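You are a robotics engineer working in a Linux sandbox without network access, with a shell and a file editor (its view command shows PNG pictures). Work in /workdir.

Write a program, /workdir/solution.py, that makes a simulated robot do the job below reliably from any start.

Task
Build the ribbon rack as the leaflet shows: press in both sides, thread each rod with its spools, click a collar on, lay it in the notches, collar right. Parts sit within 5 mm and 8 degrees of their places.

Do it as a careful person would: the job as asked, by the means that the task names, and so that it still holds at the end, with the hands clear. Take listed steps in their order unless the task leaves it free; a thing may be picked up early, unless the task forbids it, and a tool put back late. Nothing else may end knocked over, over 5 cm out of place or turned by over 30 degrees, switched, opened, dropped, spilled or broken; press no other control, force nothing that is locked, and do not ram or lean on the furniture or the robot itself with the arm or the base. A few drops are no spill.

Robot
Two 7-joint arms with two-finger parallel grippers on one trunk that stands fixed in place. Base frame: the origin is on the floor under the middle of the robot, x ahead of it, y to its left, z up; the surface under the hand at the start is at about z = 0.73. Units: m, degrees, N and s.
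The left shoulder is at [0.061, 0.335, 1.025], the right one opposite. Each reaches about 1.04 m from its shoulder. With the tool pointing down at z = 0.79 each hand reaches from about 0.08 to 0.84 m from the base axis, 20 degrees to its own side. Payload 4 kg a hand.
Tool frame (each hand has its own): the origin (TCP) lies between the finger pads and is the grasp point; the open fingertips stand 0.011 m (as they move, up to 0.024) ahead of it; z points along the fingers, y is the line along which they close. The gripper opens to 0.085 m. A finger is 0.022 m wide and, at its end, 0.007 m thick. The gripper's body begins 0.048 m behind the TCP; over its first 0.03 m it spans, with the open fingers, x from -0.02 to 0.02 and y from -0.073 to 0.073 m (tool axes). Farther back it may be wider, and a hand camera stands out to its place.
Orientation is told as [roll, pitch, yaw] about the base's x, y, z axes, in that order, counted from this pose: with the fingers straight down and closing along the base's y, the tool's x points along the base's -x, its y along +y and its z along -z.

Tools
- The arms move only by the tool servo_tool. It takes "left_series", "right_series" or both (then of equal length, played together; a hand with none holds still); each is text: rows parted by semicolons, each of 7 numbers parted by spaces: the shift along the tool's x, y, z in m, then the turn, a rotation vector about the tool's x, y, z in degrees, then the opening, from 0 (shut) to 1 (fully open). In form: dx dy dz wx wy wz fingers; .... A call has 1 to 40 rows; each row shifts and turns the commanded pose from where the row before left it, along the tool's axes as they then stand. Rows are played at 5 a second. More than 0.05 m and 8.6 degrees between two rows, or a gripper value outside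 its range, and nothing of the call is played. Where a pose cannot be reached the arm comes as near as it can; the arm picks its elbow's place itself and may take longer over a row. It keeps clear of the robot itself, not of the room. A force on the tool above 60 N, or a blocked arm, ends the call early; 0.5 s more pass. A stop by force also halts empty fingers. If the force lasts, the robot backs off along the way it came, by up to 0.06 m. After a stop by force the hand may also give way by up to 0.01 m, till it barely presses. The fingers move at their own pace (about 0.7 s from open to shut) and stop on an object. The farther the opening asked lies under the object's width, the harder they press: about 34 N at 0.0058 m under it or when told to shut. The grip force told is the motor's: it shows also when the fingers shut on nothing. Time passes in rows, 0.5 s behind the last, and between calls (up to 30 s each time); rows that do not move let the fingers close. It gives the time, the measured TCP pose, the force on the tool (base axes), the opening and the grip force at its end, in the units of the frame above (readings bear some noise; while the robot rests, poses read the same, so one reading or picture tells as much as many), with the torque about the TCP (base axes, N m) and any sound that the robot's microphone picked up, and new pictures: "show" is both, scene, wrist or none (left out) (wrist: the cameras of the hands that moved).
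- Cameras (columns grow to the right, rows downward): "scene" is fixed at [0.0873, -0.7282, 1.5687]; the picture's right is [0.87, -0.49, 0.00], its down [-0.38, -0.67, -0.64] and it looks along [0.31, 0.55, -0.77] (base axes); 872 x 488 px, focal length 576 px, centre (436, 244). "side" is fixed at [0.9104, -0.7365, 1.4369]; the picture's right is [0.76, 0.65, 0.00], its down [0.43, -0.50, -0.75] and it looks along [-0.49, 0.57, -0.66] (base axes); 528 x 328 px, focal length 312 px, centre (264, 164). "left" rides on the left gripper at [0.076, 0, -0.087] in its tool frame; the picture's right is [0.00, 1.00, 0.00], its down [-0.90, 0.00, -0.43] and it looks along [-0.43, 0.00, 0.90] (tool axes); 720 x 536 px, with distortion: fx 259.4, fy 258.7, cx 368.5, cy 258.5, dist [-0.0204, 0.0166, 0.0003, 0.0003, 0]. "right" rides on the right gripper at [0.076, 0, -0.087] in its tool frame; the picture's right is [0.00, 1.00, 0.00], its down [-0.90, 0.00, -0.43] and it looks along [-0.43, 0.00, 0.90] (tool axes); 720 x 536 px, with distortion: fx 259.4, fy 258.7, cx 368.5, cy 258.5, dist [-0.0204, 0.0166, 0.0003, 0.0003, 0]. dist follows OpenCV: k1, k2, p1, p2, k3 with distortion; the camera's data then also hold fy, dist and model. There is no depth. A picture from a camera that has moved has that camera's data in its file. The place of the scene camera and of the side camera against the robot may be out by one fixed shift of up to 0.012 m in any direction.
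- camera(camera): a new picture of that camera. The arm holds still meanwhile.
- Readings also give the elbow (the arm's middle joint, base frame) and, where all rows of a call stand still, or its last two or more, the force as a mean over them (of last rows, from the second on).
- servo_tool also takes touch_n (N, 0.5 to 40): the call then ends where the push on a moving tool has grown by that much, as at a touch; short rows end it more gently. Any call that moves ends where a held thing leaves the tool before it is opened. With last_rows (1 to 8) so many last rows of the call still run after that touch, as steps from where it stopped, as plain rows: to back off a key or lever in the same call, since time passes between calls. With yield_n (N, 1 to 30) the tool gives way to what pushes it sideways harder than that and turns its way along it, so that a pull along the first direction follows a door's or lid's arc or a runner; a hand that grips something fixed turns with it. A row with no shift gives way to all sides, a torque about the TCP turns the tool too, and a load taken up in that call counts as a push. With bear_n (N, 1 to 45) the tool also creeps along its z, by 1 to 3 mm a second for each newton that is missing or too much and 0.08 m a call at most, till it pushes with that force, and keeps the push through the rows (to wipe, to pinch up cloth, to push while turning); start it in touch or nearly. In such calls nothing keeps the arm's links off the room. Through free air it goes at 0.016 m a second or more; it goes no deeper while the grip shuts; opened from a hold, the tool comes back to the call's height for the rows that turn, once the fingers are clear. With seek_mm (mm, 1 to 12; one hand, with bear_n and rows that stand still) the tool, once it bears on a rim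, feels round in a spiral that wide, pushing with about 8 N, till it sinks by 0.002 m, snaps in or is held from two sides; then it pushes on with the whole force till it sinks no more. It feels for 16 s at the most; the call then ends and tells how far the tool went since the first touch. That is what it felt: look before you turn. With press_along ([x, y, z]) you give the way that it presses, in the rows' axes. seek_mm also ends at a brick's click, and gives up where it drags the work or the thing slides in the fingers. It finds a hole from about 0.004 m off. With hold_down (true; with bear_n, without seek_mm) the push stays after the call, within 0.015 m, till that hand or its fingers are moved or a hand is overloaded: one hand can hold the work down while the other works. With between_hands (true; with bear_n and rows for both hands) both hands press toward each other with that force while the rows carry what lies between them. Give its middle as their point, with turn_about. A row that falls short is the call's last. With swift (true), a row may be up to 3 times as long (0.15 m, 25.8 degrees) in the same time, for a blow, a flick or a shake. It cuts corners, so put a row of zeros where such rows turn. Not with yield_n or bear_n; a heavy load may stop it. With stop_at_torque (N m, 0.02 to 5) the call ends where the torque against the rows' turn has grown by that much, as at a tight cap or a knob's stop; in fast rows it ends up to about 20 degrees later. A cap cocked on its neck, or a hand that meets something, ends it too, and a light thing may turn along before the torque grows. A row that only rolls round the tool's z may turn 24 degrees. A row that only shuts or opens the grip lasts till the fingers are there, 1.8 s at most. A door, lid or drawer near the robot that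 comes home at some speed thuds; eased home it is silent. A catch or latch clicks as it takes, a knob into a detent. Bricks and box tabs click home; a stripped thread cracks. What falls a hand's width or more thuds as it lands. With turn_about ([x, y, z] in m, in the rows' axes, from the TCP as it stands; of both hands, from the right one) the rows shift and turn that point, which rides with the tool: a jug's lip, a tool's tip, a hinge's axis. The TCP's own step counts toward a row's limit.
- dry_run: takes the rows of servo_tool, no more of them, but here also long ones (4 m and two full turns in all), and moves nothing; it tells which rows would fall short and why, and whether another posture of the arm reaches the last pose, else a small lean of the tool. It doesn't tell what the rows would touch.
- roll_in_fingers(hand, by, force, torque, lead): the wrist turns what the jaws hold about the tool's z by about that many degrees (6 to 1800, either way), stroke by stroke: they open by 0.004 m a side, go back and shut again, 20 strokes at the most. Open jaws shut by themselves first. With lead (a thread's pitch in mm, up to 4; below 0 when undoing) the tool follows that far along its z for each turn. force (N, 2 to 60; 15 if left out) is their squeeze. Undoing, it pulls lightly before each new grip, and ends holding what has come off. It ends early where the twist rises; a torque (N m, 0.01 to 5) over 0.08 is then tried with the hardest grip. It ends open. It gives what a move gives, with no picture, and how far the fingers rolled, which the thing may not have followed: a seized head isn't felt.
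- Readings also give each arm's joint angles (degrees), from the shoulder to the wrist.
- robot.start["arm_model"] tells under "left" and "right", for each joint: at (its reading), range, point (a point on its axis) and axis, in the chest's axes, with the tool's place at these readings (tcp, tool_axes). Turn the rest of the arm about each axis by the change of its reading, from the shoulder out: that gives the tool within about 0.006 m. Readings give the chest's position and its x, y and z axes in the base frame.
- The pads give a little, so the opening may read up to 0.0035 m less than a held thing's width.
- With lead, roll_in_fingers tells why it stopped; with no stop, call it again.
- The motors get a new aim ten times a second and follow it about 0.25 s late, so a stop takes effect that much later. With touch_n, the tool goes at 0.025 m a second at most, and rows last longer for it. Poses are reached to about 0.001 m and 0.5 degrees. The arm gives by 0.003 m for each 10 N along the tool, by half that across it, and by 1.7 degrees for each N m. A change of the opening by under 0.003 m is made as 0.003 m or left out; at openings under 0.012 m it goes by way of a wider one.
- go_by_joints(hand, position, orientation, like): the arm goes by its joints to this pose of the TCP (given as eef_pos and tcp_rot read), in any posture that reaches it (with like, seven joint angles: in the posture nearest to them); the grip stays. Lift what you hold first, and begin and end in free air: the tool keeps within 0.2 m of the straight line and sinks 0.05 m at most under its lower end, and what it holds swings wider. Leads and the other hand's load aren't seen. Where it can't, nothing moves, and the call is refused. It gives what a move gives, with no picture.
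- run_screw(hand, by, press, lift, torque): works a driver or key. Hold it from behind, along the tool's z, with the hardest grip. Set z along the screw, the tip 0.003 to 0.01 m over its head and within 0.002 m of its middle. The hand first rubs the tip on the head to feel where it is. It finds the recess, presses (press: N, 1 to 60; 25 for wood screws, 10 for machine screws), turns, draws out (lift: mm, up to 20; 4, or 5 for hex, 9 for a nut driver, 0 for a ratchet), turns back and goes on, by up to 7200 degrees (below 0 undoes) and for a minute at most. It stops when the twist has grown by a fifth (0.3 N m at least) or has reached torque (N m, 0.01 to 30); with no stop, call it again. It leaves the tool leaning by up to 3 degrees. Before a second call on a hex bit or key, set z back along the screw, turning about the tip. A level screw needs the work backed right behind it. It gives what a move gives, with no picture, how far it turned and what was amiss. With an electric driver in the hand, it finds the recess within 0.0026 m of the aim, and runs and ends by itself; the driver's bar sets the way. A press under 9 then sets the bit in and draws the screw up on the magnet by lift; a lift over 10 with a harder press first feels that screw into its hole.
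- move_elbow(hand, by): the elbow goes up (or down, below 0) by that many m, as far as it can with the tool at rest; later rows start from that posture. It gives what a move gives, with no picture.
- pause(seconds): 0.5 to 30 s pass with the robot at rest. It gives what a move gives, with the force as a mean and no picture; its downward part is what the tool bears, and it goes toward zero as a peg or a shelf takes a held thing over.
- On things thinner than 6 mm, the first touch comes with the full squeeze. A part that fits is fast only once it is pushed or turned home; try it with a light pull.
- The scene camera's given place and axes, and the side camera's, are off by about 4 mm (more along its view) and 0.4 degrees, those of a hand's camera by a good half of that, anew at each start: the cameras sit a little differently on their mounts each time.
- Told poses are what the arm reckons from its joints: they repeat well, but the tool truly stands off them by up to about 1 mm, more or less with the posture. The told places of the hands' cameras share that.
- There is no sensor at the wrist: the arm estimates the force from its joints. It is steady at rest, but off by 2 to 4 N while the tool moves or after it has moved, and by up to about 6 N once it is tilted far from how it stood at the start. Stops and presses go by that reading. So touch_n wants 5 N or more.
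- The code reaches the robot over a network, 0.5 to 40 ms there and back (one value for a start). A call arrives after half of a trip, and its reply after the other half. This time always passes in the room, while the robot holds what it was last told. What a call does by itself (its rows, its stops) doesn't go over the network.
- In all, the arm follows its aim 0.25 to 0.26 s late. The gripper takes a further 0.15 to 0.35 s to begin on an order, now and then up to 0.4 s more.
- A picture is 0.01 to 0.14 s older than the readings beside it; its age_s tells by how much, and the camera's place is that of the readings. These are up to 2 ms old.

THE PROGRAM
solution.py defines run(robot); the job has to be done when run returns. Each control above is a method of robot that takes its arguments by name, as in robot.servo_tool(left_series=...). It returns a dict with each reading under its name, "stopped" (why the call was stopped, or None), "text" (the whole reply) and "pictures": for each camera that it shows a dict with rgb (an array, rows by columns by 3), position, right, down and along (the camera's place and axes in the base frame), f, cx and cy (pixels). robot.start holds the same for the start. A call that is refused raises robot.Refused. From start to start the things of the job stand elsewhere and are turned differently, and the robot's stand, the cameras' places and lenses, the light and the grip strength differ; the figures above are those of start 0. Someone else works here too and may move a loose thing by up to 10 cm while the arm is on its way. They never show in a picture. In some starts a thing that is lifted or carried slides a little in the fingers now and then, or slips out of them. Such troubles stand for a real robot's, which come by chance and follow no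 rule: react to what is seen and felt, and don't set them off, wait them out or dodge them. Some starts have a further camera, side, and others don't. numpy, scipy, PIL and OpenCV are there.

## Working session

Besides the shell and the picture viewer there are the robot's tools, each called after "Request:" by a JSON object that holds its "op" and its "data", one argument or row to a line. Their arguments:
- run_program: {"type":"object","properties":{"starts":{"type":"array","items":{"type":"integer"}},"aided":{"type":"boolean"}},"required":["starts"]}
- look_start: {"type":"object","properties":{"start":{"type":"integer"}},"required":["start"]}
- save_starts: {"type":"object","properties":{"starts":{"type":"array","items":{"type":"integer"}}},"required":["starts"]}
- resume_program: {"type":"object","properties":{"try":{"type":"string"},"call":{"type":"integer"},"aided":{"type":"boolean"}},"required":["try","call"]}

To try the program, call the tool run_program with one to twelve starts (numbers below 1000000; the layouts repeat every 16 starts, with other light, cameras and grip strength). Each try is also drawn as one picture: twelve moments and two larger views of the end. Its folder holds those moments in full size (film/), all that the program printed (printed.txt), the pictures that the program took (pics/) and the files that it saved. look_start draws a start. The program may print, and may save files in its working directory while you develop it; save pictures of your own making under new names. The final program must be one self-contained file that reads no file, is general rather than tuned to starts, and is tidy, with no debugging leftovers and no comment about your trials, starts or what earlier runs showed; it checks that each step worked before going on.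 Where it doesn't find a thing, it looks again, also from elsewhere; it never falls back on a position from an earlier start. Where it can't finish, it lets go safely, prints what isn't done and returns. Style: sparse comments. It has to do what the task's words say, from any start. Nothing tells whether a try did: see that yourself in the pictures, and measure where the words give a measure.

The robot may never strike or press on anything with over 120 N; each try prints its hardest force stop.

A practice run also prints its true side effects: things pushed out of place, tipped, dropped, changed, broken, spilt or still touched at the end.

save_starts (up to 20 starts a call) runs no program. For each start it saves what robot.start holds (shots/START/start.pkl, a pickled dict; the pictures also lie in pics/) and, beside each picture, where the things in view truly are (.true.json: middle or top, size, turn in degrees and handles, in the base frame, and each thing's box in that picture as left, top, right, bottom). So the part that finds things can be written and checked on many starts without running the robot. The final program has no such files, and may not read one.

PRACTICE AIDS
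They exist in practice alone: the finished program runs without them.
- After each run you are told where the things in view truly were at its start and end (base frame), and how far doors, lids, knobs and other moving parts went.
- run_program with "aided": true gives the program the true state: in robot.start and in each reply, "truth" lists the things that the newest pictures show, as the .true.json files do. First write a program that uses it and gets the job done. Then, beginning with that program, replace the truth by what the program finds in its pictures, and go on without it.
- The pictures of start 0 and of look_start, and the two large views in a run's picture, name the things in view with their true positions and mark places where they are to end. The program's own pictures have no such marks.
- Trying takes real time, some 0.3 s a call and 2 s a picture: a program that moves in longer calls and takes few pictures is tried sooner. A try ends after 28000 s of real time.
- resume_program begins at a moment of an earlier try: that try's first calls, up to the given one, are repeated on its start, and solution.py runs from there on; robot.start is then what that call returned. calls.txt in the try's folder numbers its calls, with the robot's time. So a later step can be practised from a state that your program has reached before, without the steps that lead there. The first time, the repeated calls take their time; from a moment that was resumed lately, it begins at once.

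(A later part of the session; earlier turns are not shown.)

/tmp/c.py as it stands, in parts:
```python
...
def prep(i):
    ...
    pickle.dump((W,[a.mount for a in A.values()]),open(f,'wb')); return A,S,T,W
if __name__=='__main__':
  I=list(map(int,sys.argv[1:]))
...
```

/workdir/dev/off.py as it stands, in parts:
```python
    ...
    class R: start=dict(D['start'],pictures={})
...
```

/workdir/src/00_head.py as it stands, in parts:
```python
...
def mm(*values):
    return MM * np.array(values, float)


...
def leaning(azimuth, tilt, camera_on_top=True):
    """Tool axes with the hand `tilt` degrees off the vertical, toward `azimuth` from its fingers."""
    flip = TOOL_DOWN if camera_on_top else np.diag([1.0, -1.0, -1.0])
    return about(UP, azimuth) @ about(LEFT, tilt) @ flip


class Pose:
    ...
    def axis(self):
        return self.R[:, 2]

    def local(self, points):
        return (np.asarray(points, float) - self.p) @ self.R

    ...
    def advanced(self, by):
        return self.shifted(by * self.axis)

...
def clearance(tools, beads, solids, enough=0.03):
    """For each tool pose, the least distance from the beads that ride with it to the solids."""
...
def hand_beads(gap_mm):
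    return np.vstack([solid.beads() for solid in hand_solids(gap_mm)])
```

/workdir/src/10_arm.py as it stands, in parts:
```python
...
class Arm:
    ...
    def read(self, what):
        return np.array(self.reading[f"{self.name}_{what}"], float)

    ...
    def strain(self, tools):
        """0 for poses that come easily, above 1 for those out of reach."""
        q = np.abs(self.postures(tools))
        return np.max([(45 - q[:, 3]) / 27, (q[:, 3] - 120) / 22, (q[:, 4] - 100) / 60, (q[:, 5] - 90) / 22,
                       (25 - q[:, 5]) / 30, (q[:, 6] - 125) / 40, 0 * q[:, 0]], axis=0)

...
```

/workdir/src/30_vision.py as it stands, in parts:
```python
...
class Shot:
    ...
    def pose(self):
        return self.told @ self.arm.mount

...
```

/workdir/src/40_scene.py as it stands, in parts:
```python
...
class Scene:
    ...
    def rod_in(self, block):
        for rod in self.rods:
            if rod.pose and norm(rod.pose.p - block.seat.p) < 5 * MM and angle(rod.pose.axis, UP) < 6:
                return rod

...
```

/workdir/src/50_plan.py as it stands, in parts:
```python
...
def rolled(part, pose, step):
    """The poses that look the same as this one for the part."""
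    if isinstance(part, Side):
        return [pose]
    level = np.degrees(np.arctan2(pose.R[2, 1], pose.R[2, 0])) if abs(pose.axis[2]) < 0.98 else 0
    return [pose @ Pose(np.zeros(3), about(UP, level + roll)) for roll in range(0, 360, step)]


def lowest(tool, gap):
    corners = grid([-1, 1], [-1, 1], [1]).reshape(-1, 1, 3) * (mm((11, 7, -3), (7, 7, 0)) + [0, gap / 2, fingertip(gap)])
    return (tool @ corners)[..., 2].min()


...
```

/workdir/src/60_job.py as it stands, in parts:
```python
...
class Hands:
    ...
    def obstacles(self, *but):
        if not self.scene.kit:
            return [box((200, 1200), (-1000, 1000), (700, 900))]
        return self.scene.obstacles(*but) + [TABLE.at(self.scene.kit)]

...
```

```bash
cd /workdir && cat > /tmp/e.py <<'E'
src=open('/tmp/c.py').read(); exec(src[:src.index("if __name__")])
for i in map(int,sys.argv[1:]):
    A,S,T,W=prep(i)
    for r in [r for r in W.rods if r.pose and r not in [W.rod_in(b) for b in W.blocks]]:
        if r.pose.axis[2]>.5: continue
        print('==',i,(W.kit.local(r.pose.p)*1e3).round(),(W.kit.local(r.tip)*1e3).round())
        ob=W.obstacles(r); B=np.vstack([hand_beads(19)])
        H=[10]+list(range(40,141,8))
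        for tilt in (55,70,80,90,105,120):
            row=[]
            for h in H:
                best=(-99,' ')
                for top in (False,True):
                    ts=[]
                    for p in rolled(r,r.pose,10):
                        t=p@Pose(mm(0,0,h),leaning(180,tilt,top))
                        if t.axis[2]>-.5 or abs(t.R[2,1])>.55: continue
                        d=max(.008,(W.kit.p[2]+.0015-lowest(t,.019))/-t.axis[2])
                        if d<.0215: ts+=[t.advanced(-x) for x in {d,max(d,.018)}]
                    if not ts: continue
                    ok=np.minimum(*[a.strain(ts) for a in A.values()])<.9
                    c=np.where(ok,clearance(ts,B,ob,.01),-1)
                    best=max(best,(c.max()*1e3,'+' if top else '-'))
                row.append('%2d%s'%best if best[0]>.5 else ' . ')
            if any(x!=' . ' for x in row): print('  %3d'%tilt,' '.join(row))
E
export OMP_NUM_THREADS=1 OPENBLAS_NUM_THREADS=1; (python3 /tmp/e.py 2 5 6 7 8 >/tmp/o1 & python3 /tmp/e.py 9 10 12 14 15 >/tmp/o2; wait); echo "       10  40  48  56  64  72  80  88  96 104 112 120 128 136"; cat /tmp/o1 /tmp/o2
```

```text
       10  40  48  56  64  72  80  88  96 104 112 120 128 136
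== 2 [-107.  157.   13.] [-102.  300.   37.]
   55  6-  3-  5-  6-  9-  3+  .   .   .   0-  1-  3-  4-  8-
   70  6-  4+  6+  7+ 10+  3+  .   .   .   1-  3-  4-  6-  8-
   80  6-  5+  7+  7+ 10+  3-  .   .   1-  2-  4-  5-  7-  8-
   90  5-  4-  5-  6+  9+  3-  .   .   0-  1-  3-  4-  5-  7-
  105  3-  5-  4-  6-  7-  4-  1-  .   .   0-  1-  3-  4-  6-
  120  .   4-  3-  5-  7-  5+  2-  .   .   .   0-  2-  3-  5-
== 2 [ 20. 138.  19.] [151. 199.   5.]
   55  5+  .   .   .   .   .   .   .   .   .   .   .   .   . 
   70  4+  3+  .   .   .   .   .   .   .   .   .   .   .   . 
   80  4+  3+  .   .   .   .   .   .   .   .   .   .   .   . 
   90  6+  3-  .   .   0-  .   .   .   .   .   .   7-  4-  . 
  105  7-  5-  .   .   .   .   .   .   .   .   .   4-  5-  . 
  120  6-  7-  3-  .   .   .   .   .   .   .   .   .   .   . 
== 5 [-77. 118.  18.] [66. 99.  3.]
   70  3+  .   .   .   .   .   .   .   .   .   .   .   .   . 
   80  5+  2+  .   .   .   .   .   .   1-  .   .   .   .   . 
   90 10-  2+  .   .   .   .   .   .   1-  .   .   .   .   . 
  105 10-  4+  .   .   .   .   .   .   .   .   .   .   .   . 
  120 10-  6-  .   .   .   .   .   .   .   .   .   .   .   . 
== 6 [101. 119.  24.] [101. -26.  24.]
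   55  2-  .   .   .   .   .   .   .   .   .   .   .   .   . 
   70  0-  .   .   .   .   .   .   .   .   .   .   .   .   . 
   80  0+  .   .   .   .   .   .   .   .   .   .   .   .   . 
   90  1-  .   .   .   .   .   .   .   .   .   .   .   .   . 
== 6 [-95. 175.  20.] [ 49. 185.   5.]
   70  .   9+  8+  8+  .   .   .   .   .   .   .   .   .   . 
   80  1-  9+ 10+  9+  5+  .   .   .   .   .   .   .   .   . 
   90  2-  9- 10+ 10+  6+  .   .   .   .   .   .   .   6- 10-
  105  2- 10- 10- 10-  7-  0-  .   .   .   .   .   .   .   6-
  120  0- 10- 10- 10-  7-  4-  .   .   .   .   .   .   .   . 
== 7 [-28.  99.  20.] [-172.   96.    4.]
   55  .   .   .   .   .   .   .   .   .   7+  .   .   .   . 
   70  .   .   .   .   .   .   .   1-  1-  4- 10- 10-  .   . 
   80  .   .   .   .   .   .   .   0-  1-  5- 10- 10- 10-  . 
   90  0+  .   .   .   .   .   .   .   0-  4- 10- 10- 10- 10-
  105  3-  .   .   .   .   .   .   .   .   .   .   0-  5+  9+
  120  .   .   .   0-  .   .   .   .   .   .   .   .   .   . 
== 8 [-79. 126.  16.] [58. 78. 23.]
   55  0-  0+  .   .   .   .   .   .   .   .   .   .   .   . 
   70  6-  3-  .   .   .   .   .   .   .   .   .   .   .   . 
   80 10-  3-  .   .   .   .   .   .   .   .   .   .   .   . 
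   90 10-  4-  1-  .   .   .   .   .   0-  .   .   .   .   0+
  105  9-  6-  1+  .   .   .   .   .   .   .   .   .   .   . 
  120  6-  5-  1-  .   .   .   .   .   .   .   .   .   .   . 
== 9 [ 79. 162.  22.] [-61. 195.   7.]
   55  2-  8-  5-  2-  .   .   .   .   .   0-  1-  9-  8-  . 
   70  3- 10-  8-  3-  .   .   .   .   .   .   2-  7- 10- 10-
   80  2- 10- 10-  5-  .   .   .   .   .   .   2+  8+ 10- 10-
   90  2- 10- 10-  6-  .   .   .   .   .   .   .   6- 10- 10-
  105  2- 10- 10-  6-  0-  .   .   .   .   .   .   3-  8- 10-
== 10 [ 58. 127.  19.] [-82.  92.   5.]
   80  6-  .   .   .   .   .   .   .   .   .   .   .   .   . 
   90 10-  .   .   .   .   .   .   .   .   .   .   .   .   . 
  105 10-  .   .   .   .   .   .   .   .   .   .   .   .   . 
  120 10-  .   .   .   .   .   .   .   .   .   .   .   .   . 
== 12 [ 29. 145.  18.] [151.  68.   3.]
   70  3+  .   .   .   .   .   .   .   .   .   .   .   .   . 
   80  8+  .   .   .   .   .   .   .   .   .   .   .   .   . 
   90  9-  .   .   .   .   .   .   .   .   .   .   .   .   . 
  105 10-  .   .   .   .   .   .   .   .   .   .   3-  .   . 
  120 10-  .   .   .   .   .   .   .   .   .   .   .   .   . 
== 14 [-74. 125.  15.] [15. 13. 40.]
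   55  .   .   .   .   .   0-  2-  3-  4-  6-  7-  9- 10- 10-
   70  .   .   .   .   .   1-  3-  4-  6-  7-  9- 10- 10- 10-
   80  .   .   .   .   1-  2-  4-  5-  7-  8- 10- 10- 10- 10-
   90  .   .   .   .   .   .   0-  4-  6-  7-  8- 10- 10- 10-
  105  3-  .   .   .   .   .   .   0-  2-  3-  4-  9- 10- 10-
  120  2-  .   .   .   .   .   .   .   1-  .   2-  5-  6-  8-
== 14 [ 70. 103.  13.] [-72. 116.  42.]
   55  .   .   .   .   .   .   .   .   2-  1-  3+  2-  0-  3-
   70  2+  2-  2-  0-  .   .   .   0-  2+  0-  3-  2-  2+  3+
   80  6-  7+  3-  0-  .   .   .   .   1-  .   2-  2-  1-  2-
   90  3-  4-  3+  2-  .   .   .   .   .   .   .   .   .   1-
  105  .   8-  4-  2-  .   .   .   .   .   .   .   .   .   . 
  120  .   0+  3-  2-  0-  .   .   .   .   .   .   .   .   . 
== 15 [ 20. 102.  18.] [162.  73.  27.]
   80  0+  .   .   .   .   .   .   .   .   4- 10- 10-  9-  . 
   90  1-  .   .   .   .   .   .   .   .   5- 10- 10- 10-  4-
  105  3-  2-  1+  .   .   .   .   .   .   4-  8- 10- 10-  5-
  120  2-  1-  0-  .   .   .   .   .   .   2-  4-  6-  7-  5-
== 15 [-85. 175.  20.] [ 59. 187.   7.]
   55  1- 10+  5+  2+  .   .   .   .   .   .   .   .   .   . 
   70  7- 10-  9+  5-  .   .   .   .   .   .   1+  .   .   . 
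   80  7- 10- 10+  5-  .   .   .   .   .   .   0+  8+  3+  . 
   90  6- 10- 10-  4+  1-  .   .   .   .   .   1-  8- 10-  7+
  105  3- 10- 10-  5-  2-  .   .   .   .   .   1-  9- 10- 10-
  120  2- 10- 10-  6-  4-  1-  .   .   .   .   1-  8- 10- 10-
```

```bash
cd /workdir && ls && wc -l src/*.py dev/*.py && cat mk.sh && cat src/00_head.py src/10_arm.py
```

```text
__pycache__
dev
lib0.py
mk.sh
mont.py
pics
runs
shots
solution.py
src
start0
v
  220 src/00_head.py
  135 src/10_arm.py
  210 src/20_parts.py
  260 src/30_vision.py
  224 src/40_scene.py
  135 src/50_plan.py
  309 src/60_job.py
   74 dev/ba.py
   37 dev/base.py
   88 dev/debug.py
   24 dev/e1.py
   35 dev/e2.py
   20 dev/e3.py
   66 dev/e4.py
    9 dev/e4h.py
   50 dev/e5.py
   54 dev/kin0.py
   16 dev/m1.py
   24 dev/off.py
   26 dev/survey0.py
 2016 total
#!/bin/sh
cd /workdir; if [ "$1" = final ]; then cat src/*.py > solution.py; else cat src/*.py dev/debug.py $@ > solution.py; fi; python3 -m py_compile solution.py && wc -l solution.py
"""Builds the ribbon rack: two sides pressed into the base, three threaded rods in their notches."""
import collections
import functools
import itertools

import cv2
import numpy as np
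from scipy import ndimage
from scipy.optimize import linear_sum_assignment
from scipy.spatial.transform import Rotation

MM = 0.001
AHEAD, LEFT, UP = np.eye(3)
TOOL_DOWN = np.diag([-1.0, 1.0, -1.0])
CAMERA_ON_TOOL = np.array([0.076, 0.0, -0.087])
FULL_GAP = 0.085


class Trouble(Exception):
    """A step did not work out; it may be tried again."""


# ---------------------------------------------------------------- geometry

def vec(*values):
    return np.array(values, float)


def mm(*values):
    return MM * np.array(values, float)


def norm(v):
    return np.linalg.norm(v, axis=-1)


def unit(v):
    return v / np.maximum(norm(v), 1e-12)[..., None]


def grid(*axes):
    return np.stack(np.meshgrid(*axes, indexing="ij"), -1)


def turn(rotvec):
    return cv2.Rodrigues(np.asarray(rotvec, float))[0]


def turn_of(R):
    return Rotation.from_matrix(R).as_rotvec()


def about(axis, degrees):
    return turn(axis * np.radians(degrees))


def angle(a, b):
    return np.degrees(np.arccos(np.clip(np.sum(unit(a) * unit(b), -1), -1, 1)))


def swing(a, b):
    """The least turn that takes direction a to direction b."""
    axis = np.cross(a, b)
    if norm(axis) < 1e-9:
        axis = np.cross(a, [0.3, 0.5, 0.8])
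    return about(unit(axis), angle(a, b))


def leaning(azimuth, tilt, camera_on_top=True):
    """Tool axes with the hand `tilt` degrees off the vertical, toward `azimuth` from its fingers."""
    flip = TOOL_DOWN if camera_on_top else np.diag([1.0, -1.0, -1.0])
    return about(UP, azimuth) @ about(LEFT, tilt) @ flip


class Pose:
    def __init__(self, p, R=None):
        self.p = np.array(p, float)
        self.R = np.eye(3) if R is None else np.array(R, float)

    def __matmul__(self, other):
        if isinstance(other, Pose):
            return Pose(self.p + self.R @ other.p, self.R @ other.R)
        return np.asarray(other, float) @ self.R.T + self.p

    @property
    def inv(self):
        return Pose(-self.R.T @ self.p, self.R.T)

    @property
    def axis(self):
        return self.R[:, 2]

    def local(self, points):
        return (np.asarray(points, float) - self.p) @ self.R

    def shifted(self, by):
        return Pose(self.p + by, self.R)

    def advanced(self, by):
        return self.shifted(by * self.axis)

    def nudged(self, twist):
        return Pose(self.p + twist[:3], turn(twist[3:]) @ self.R)

    def twist_to(self, other):
        return np.r_[other.p - self.p, turn_of(other.R @ self.R.T)]


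class Solid:
    """A box, or a cylinder along its own z."""

    def __init__(self, pose, half, is_round=False):
        self.pose, self.half, self.is_round = pose, np.array(half, float), is_round

    def at(self, pose):
        return Solid(pose @ self.pose, self.half, self.is_round)

    def distance(self, points):
        q = self.pose.local(points)
        if self.is_round:
            out = np.stack([np.hypot(q[..., 0], q[..., 1]), np.abs(q[..., 2])], -1) - self.half[1:]
        else:
            out = np.abs(q) - self.half
        return norm(np.maximum(out, 0)) + np.minimum(out.max(-1), 0)

    def hides(self, eye, points, grown):
        half = self.half + grown
        start = self.pose.local(eye)
        ray = self.pose.local(points) - start + 1e-12
        near, far = (-half - start) / ray, (half - start) / ray
        enter, leave = np.minimum(near, far), np.maximum(near, far)
        if self.is_round:
            a, b = np.sum(ray[:, :2] ** 2, 1), ray[:, :2] @ start[:2]
            root = np.sqrt(np.maximum(b * b - a * (start[:2] @ start[:2] - half[0] ** 2), 0))
            enter[:, :2], leave[:, :2] = ((-b - root) / a)[:, None], ((-b + root) / a)[:, None]
        return np.maximum(enter.max(1), 0) < np.minimum(leave.min(1), 1)

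    def beads(self):
        """Balls (x, y, z, radius) that fill the solid, with bare points on its corners."""
        r = self.half.min()
        steps = [np.linspace(r - h, h - r, 1 + int(np.ceil(1.4 * (h - r) / r))) for h in self.half]
        centres = np.array(list(itertools.product(*steps)))
        corners = np.array(list(itertools.product((-1, 1), repeat=3))) * self.half
        if self.is_round:
            spokes = circle(1, 0, 12)[0]
            if self.half[0] > r:
                centres = spokes * (self.half[0] - r)
            corners = np.vstack([spokes * self.half[0] + end * self.half[2] * UP for end in (-1, 1)])
        return np.c_[self.pose @ np.vstack([centres, corners]), [r] * len(centres) + [0] * len(corners)]


def box(x, y, z):
    """From the spans along x, y and z in mm."""
    spans = np.sort(mm(x, y, z))
    return Solid(Pose(spans.mean(1)), np.ptp(spans, axis=1) / 2)


def drum(radius, low, high):
    return Solid(Pose(mm(0, 0, (low + high) / 2)), mm(radius, radius, (high - low) / 2), True)


def circle(radius, height, count):
    """Points on a circle round z, and its tangents there."""
    a = np.arange(count) * 2 * np.pi / count
    spokes = np.c_[np.cos(a), np.sin(a), 0 * a]
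    return radius * spokes + height * UP, np.cross(UP, spokes)


def line(a, b, spacing):
    count = max(1, int(norm(b - a) / spacing))
    share = (np.arange(count) + 1) / (count + 1)
    return a + share[:, None] * (b - a), np.tile(unit(b - a), (count, 1))


def clearance(tools, beads, solids, enough=0.03):
    """For each tool pose, the least distance from the beads that ride with it to the solids."""
    R, p = np.array([t.R for t in tools]), np.array([t.p for t in tools])
    points = (beads[:, :3] @ R.transpose(0, 2, 1) + p[:, None]).reshape(-1, 3)
    radii = np.tile(beads[:, 3], len(tools))
    low, high = (points - radii[:, None] - enough).T.copy(), (points + radii[:, None] + enough).T.copy()
    least = np.full(len(points), enough)
    for solid in solids:
        extent = np.abs(solid.pose.R) @ solid.half
        near = np.flatnonzero(low[2] < solid.pose.p[2] + extent[2])
        for i in (1, 0):
            near = near[(low[i, near] < solid.pose.p[i] + extent[i]) & (high[i, near] > solid.pose.p[i] - extent[i])]
        if len(near):
            least[near] = np.minimum(least[near], solid.distance(points[near]) - radii[near])
    return least.reshape(len(tools), -1).min(1)


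# ---------------------------------------------------------------- the hand's shape

def fingertip(gap):
    """How far the fingertips stand ahead of the TCP."""
    return np.interp(gap, mm(0, 20, 40, 55, 70, 85), mm(24, 23.7, 22, 19.7, 16.2, 11))


@functools.lru_cache(None)
def hand_solids(gap_mm):
    """Fingers, palm, camera and wrist in the tool frame."""
    def link(a, b, width, thickness):
        a, b = mm(0, *a), mm(0, *b)
        return Solid(Pose((a + b) / 2, swing(UP, b - a)), [width * MM / 2, thickness * MM / 2, norm(b - a) / 2 + 4 * MM])

    h, t = gap_mm / 2, fingertip(gap_mm * MM) / MM
    elbow = (58 + 8 * gap_mm / 85, -65 - 25 * gap_mm / 85)
    finger = [box((-11, 11), (h, h + 7), (t - 37, t - 3)), box((-7, 7), (h, h + 7), (t - 7, t)),
              box((-9, 9), (h + 3, h + 14), (t - 42, t - 6)), link((h + 9, t - 30), (h + 26, t - 50), 24, 13),
              link((h + 26, t - 50), elbow, 28, 14), link((13, -78), (h + 7.5, t - 44), 40, 12)]
    mirror = Pose(np.zeros(3), about(UP, 180))
    body = [box((-20, 20), (-26, 26), (-90, -49)), box((-20, 20), (-62, 62), (-108, -68)), drum(38, -150, -88),
            drum(48, -350, -135), box((62, 96), (-20, 20), (-117, -84)), box((30, 80), (-20, 20), (-140, -100)),
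            box((-56, -30), (-20, 20), (-120, -82)), box((30, 80), (-47, 47), (-165, -138))]
    return finger + [part.at(mirror) for part in finger] + body


@functools.lru_cache(None)
def hand_beads(gap_mm):
    return np.vstack([solid.beads() for solid in hand_solids(gap_mm)])


# ---------------------------------------------------------------- one arm

def bend(angles):
    """Turns about z, y and z in a row, for an array of such triples."""
    return Rotation.from_euler("ZYZ", angles, degrees=True).as_matrix()


def resample(path, step, degrees):
    """Poses along the path, at most so far apart, easing in and out."""
    twists = [a.twist_to(b) for a, b in zip(path, path[1:])]
    ends = np.cumsum([0] + [max(norm(t[:3]) / step, np.degrees(norm(t[3:])) / degrees, 1e-6) for t in twists])
    pace = np.ones(int(np.ceil(ends[-1] + 0.99)) if ends[-1] > 0.5 else 1)
    pace[[0, -1]] = 0.5
    poses = []
    for s in np.cumsum(pace) / pace.sum() * ends[-1]:
        i = min(np.searchsorted(ends, s) - 1, len(twists) - 1)
        poses.append(path[i].nudged(twists[i] * (s - ends[i]) / (ends[i + 1] - ends[i])))
    return poses


def camera_pose(picture):
    axes = np.transpose([picture[key] for key in ("right", "down", "along")])
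    return Pose(picture["position"], Rotation.from_matrix(axes).as_matrix())


class Arm:
    def __init__(self, robot, name):
        self.robot, self.name, self.reading = robot, name, robot.start
        self.opening = min(self.gap, FULL_GAP)
        self.lens = self.pose.inv @ camera_pose(robot.start["pictures"][name])
        self.mount = Pose(np.zeros(3))
        self.held = self.hold = self.width = None
        self.heard = ""
        model = robot.start["arm_model"][name]
        chest = Pose(robot.start["chest position"], np.transpose(robot.start["chest axes"]))
        points, axes = chest @ model["point"], np.array(model["axis"]) @ chest.R.T
        self.shoulder = points[1]
        links = np.diff([points[1], points[3], points[5], chest @ model["tcp"]], axis=0)
        self.lengths = norm(links)
        self.signs = np.sign([axes[0] @ UP, 1, 1, 1, axes[4] @ links[1], 1, axes[6] @ links[2]])

    def read(self, what):
        return np.array(self.reading[f"{self.name}_{what}"], float)

    @property
    def pose(self):
        axes = Rotation.from_euler("xyz", self.read("tcp_rot"), degrees=True).as_matrix()
        return Pose(self.read("eef_pos"), axes @ TOOL_DOWN)

    @property
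    def gap(self):
        return float(self.read("finger_gap"))

    @property
    def force(self):
        return self.read("contact_force")

    @property
    def joints(self):
        return self.read("joint angles") * self.signs

    def postures(self, tools):
        """Joint angles that reach these poses with the elbow up."""
        R = np.array([t.R for t in tools])
        upper, fore, hand = self.lengths
        wrist = np.array([t.p for t in tools]) - hand * R[:, :, 2] - self.shoulder
        elbow = np.arccos(np.clip((norm(wrist) ** 2 - upper ** 2 - fore ** 2) / (2 * upper * fore), -1, 1))
        lift = np.arctan2(norm(wrist[:, :2]), wrist[:, 2]) - np.arctan2(fore * np.sin(elbow), upper + fore * np.cos(elbow))
        heading, lift, elbow = np.degrees([np.arctan2(wrist[:, 1], wrist[:, 0]), lift, elbow])
        M = bend(np.c_[heading, lift + elbow, 0 * lift]).transpose(0, 2, 1) @ R
        rest = [np.arctan2(M[:, 1, 2], M[:, 0, 2]), np.arccos(np.clip(M[:, 2, 2], -1, 1)), np.arctan2(-M[:, 2, 1], M[:, 2, 0])]
        return np.c_[heading, lift, 0 * lift, elbow, np.degrees(rest).T]

    def strain(self, tools):
        """0 for poses that come easily, above 1 for those out of reach."""
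        q = np.abs(self.postures(tools))
        return np.max([(45 - q[:, 3]) / 27, (q[:, 3] - 120) / 22, (q[:, 4] - 100) / 60, (q[:, 5] - 90) / 22,
                       (25 - q[:, 5]) / 30, (q[:, 6] - 125) / 40, 0 * q[:, 0]], axis=0)

    def sweep(self, start, end, count):
        """Tool axes from start to end that unwind the wrist on the way."""
        wrists = np.array([self.joints[4:], self.postures([end])[0, 4:]]) + [0, 0, 180]
        first, last = np.array([start.R, end.R]) @ bend(wrists).transpose(0, 2, 1)
        return [turn(s * turn_of(last @ first.T)) @ first @ bend(wrists[0] + s * (wrists[1] - wrists[0]))
                for s in np.linspace(0, 1, count)]

    def rows(self, start, poses):
        rows = [[*a.local(b.p), *np.degrees(turn_of(a.R.T @ b.R)), self.opening / FULL_GAP]
                for a, b in zip([start] + poses, poses)]
        return {f"{self.name}_series": ";".join(" ".join(f"{value:.5f}" for value in row) for row in rows)}

    def note(self, reading):
        self.reading = reading
        self.heard += "".join(text for text in reading["text"].splitlines() if text.startswith("heard"))
        return reading["stopped"]

    def play(self, poses, **options):
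        """Returns why the rows were stopped, if they were."""
        start = self.pose
        for i in range(0, len(poses), 40):
            stopped = self.note(self.robot.servo_tool(**self.rows(start, poses[i:i + 40]), **options))
            if stopped:
                return stopped
            start = poses[i:i + 40][-1]

    def reaches(self, path):
        poses = resample([self.pose] + path, 0.08, 20)
        reply = self.robot.dry_run(**self.rows(self.pose, poses[::-1][::1 + len(poses) // 40][::-1]))
        return "would fall short" not in reply["text"]

    def move(self, *path, speed=0.2, **options):
        poses = resample([self.pose, *path], speed / 5, 6.5 if self.held else 8)
        return self.play(poses + poses[-1:] * 2, **options)

    def shift(self, by, speed=0.1, **options):
        return self.move(self.pose.shifted(by), speed=speed, **options)

    def swing_to(self, target):
        orientation = Rotation.from_matrix(target.R @ TOOL_DOWN).as_euler("xyz", degrees=True)
        like = self.postures([target])[0] * self.signs
        try:
            return self.note(self.robot.go_by_joints(hand=self.name, position=target.p.tolist(),
                                                     orientation=orientation.tolist(), like=like.tolist()))
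        except self.robot.Refused as refusal:
            return str(refusal)

    def set_fingers(self, opening):
        self.opening = float(np.clip(opening, 0, FULL_GAP))
        self.play([self.pose] * 3)

    def beads(self):
        beads = [hand_beads(round(gap / MM)) for gap in {self.gap, self.gap if self.held else self.opening}]
        return np.vstack(beads + [solid.at(self.hold).beads() for solid in (self.held.shape if self.held else [])])
```

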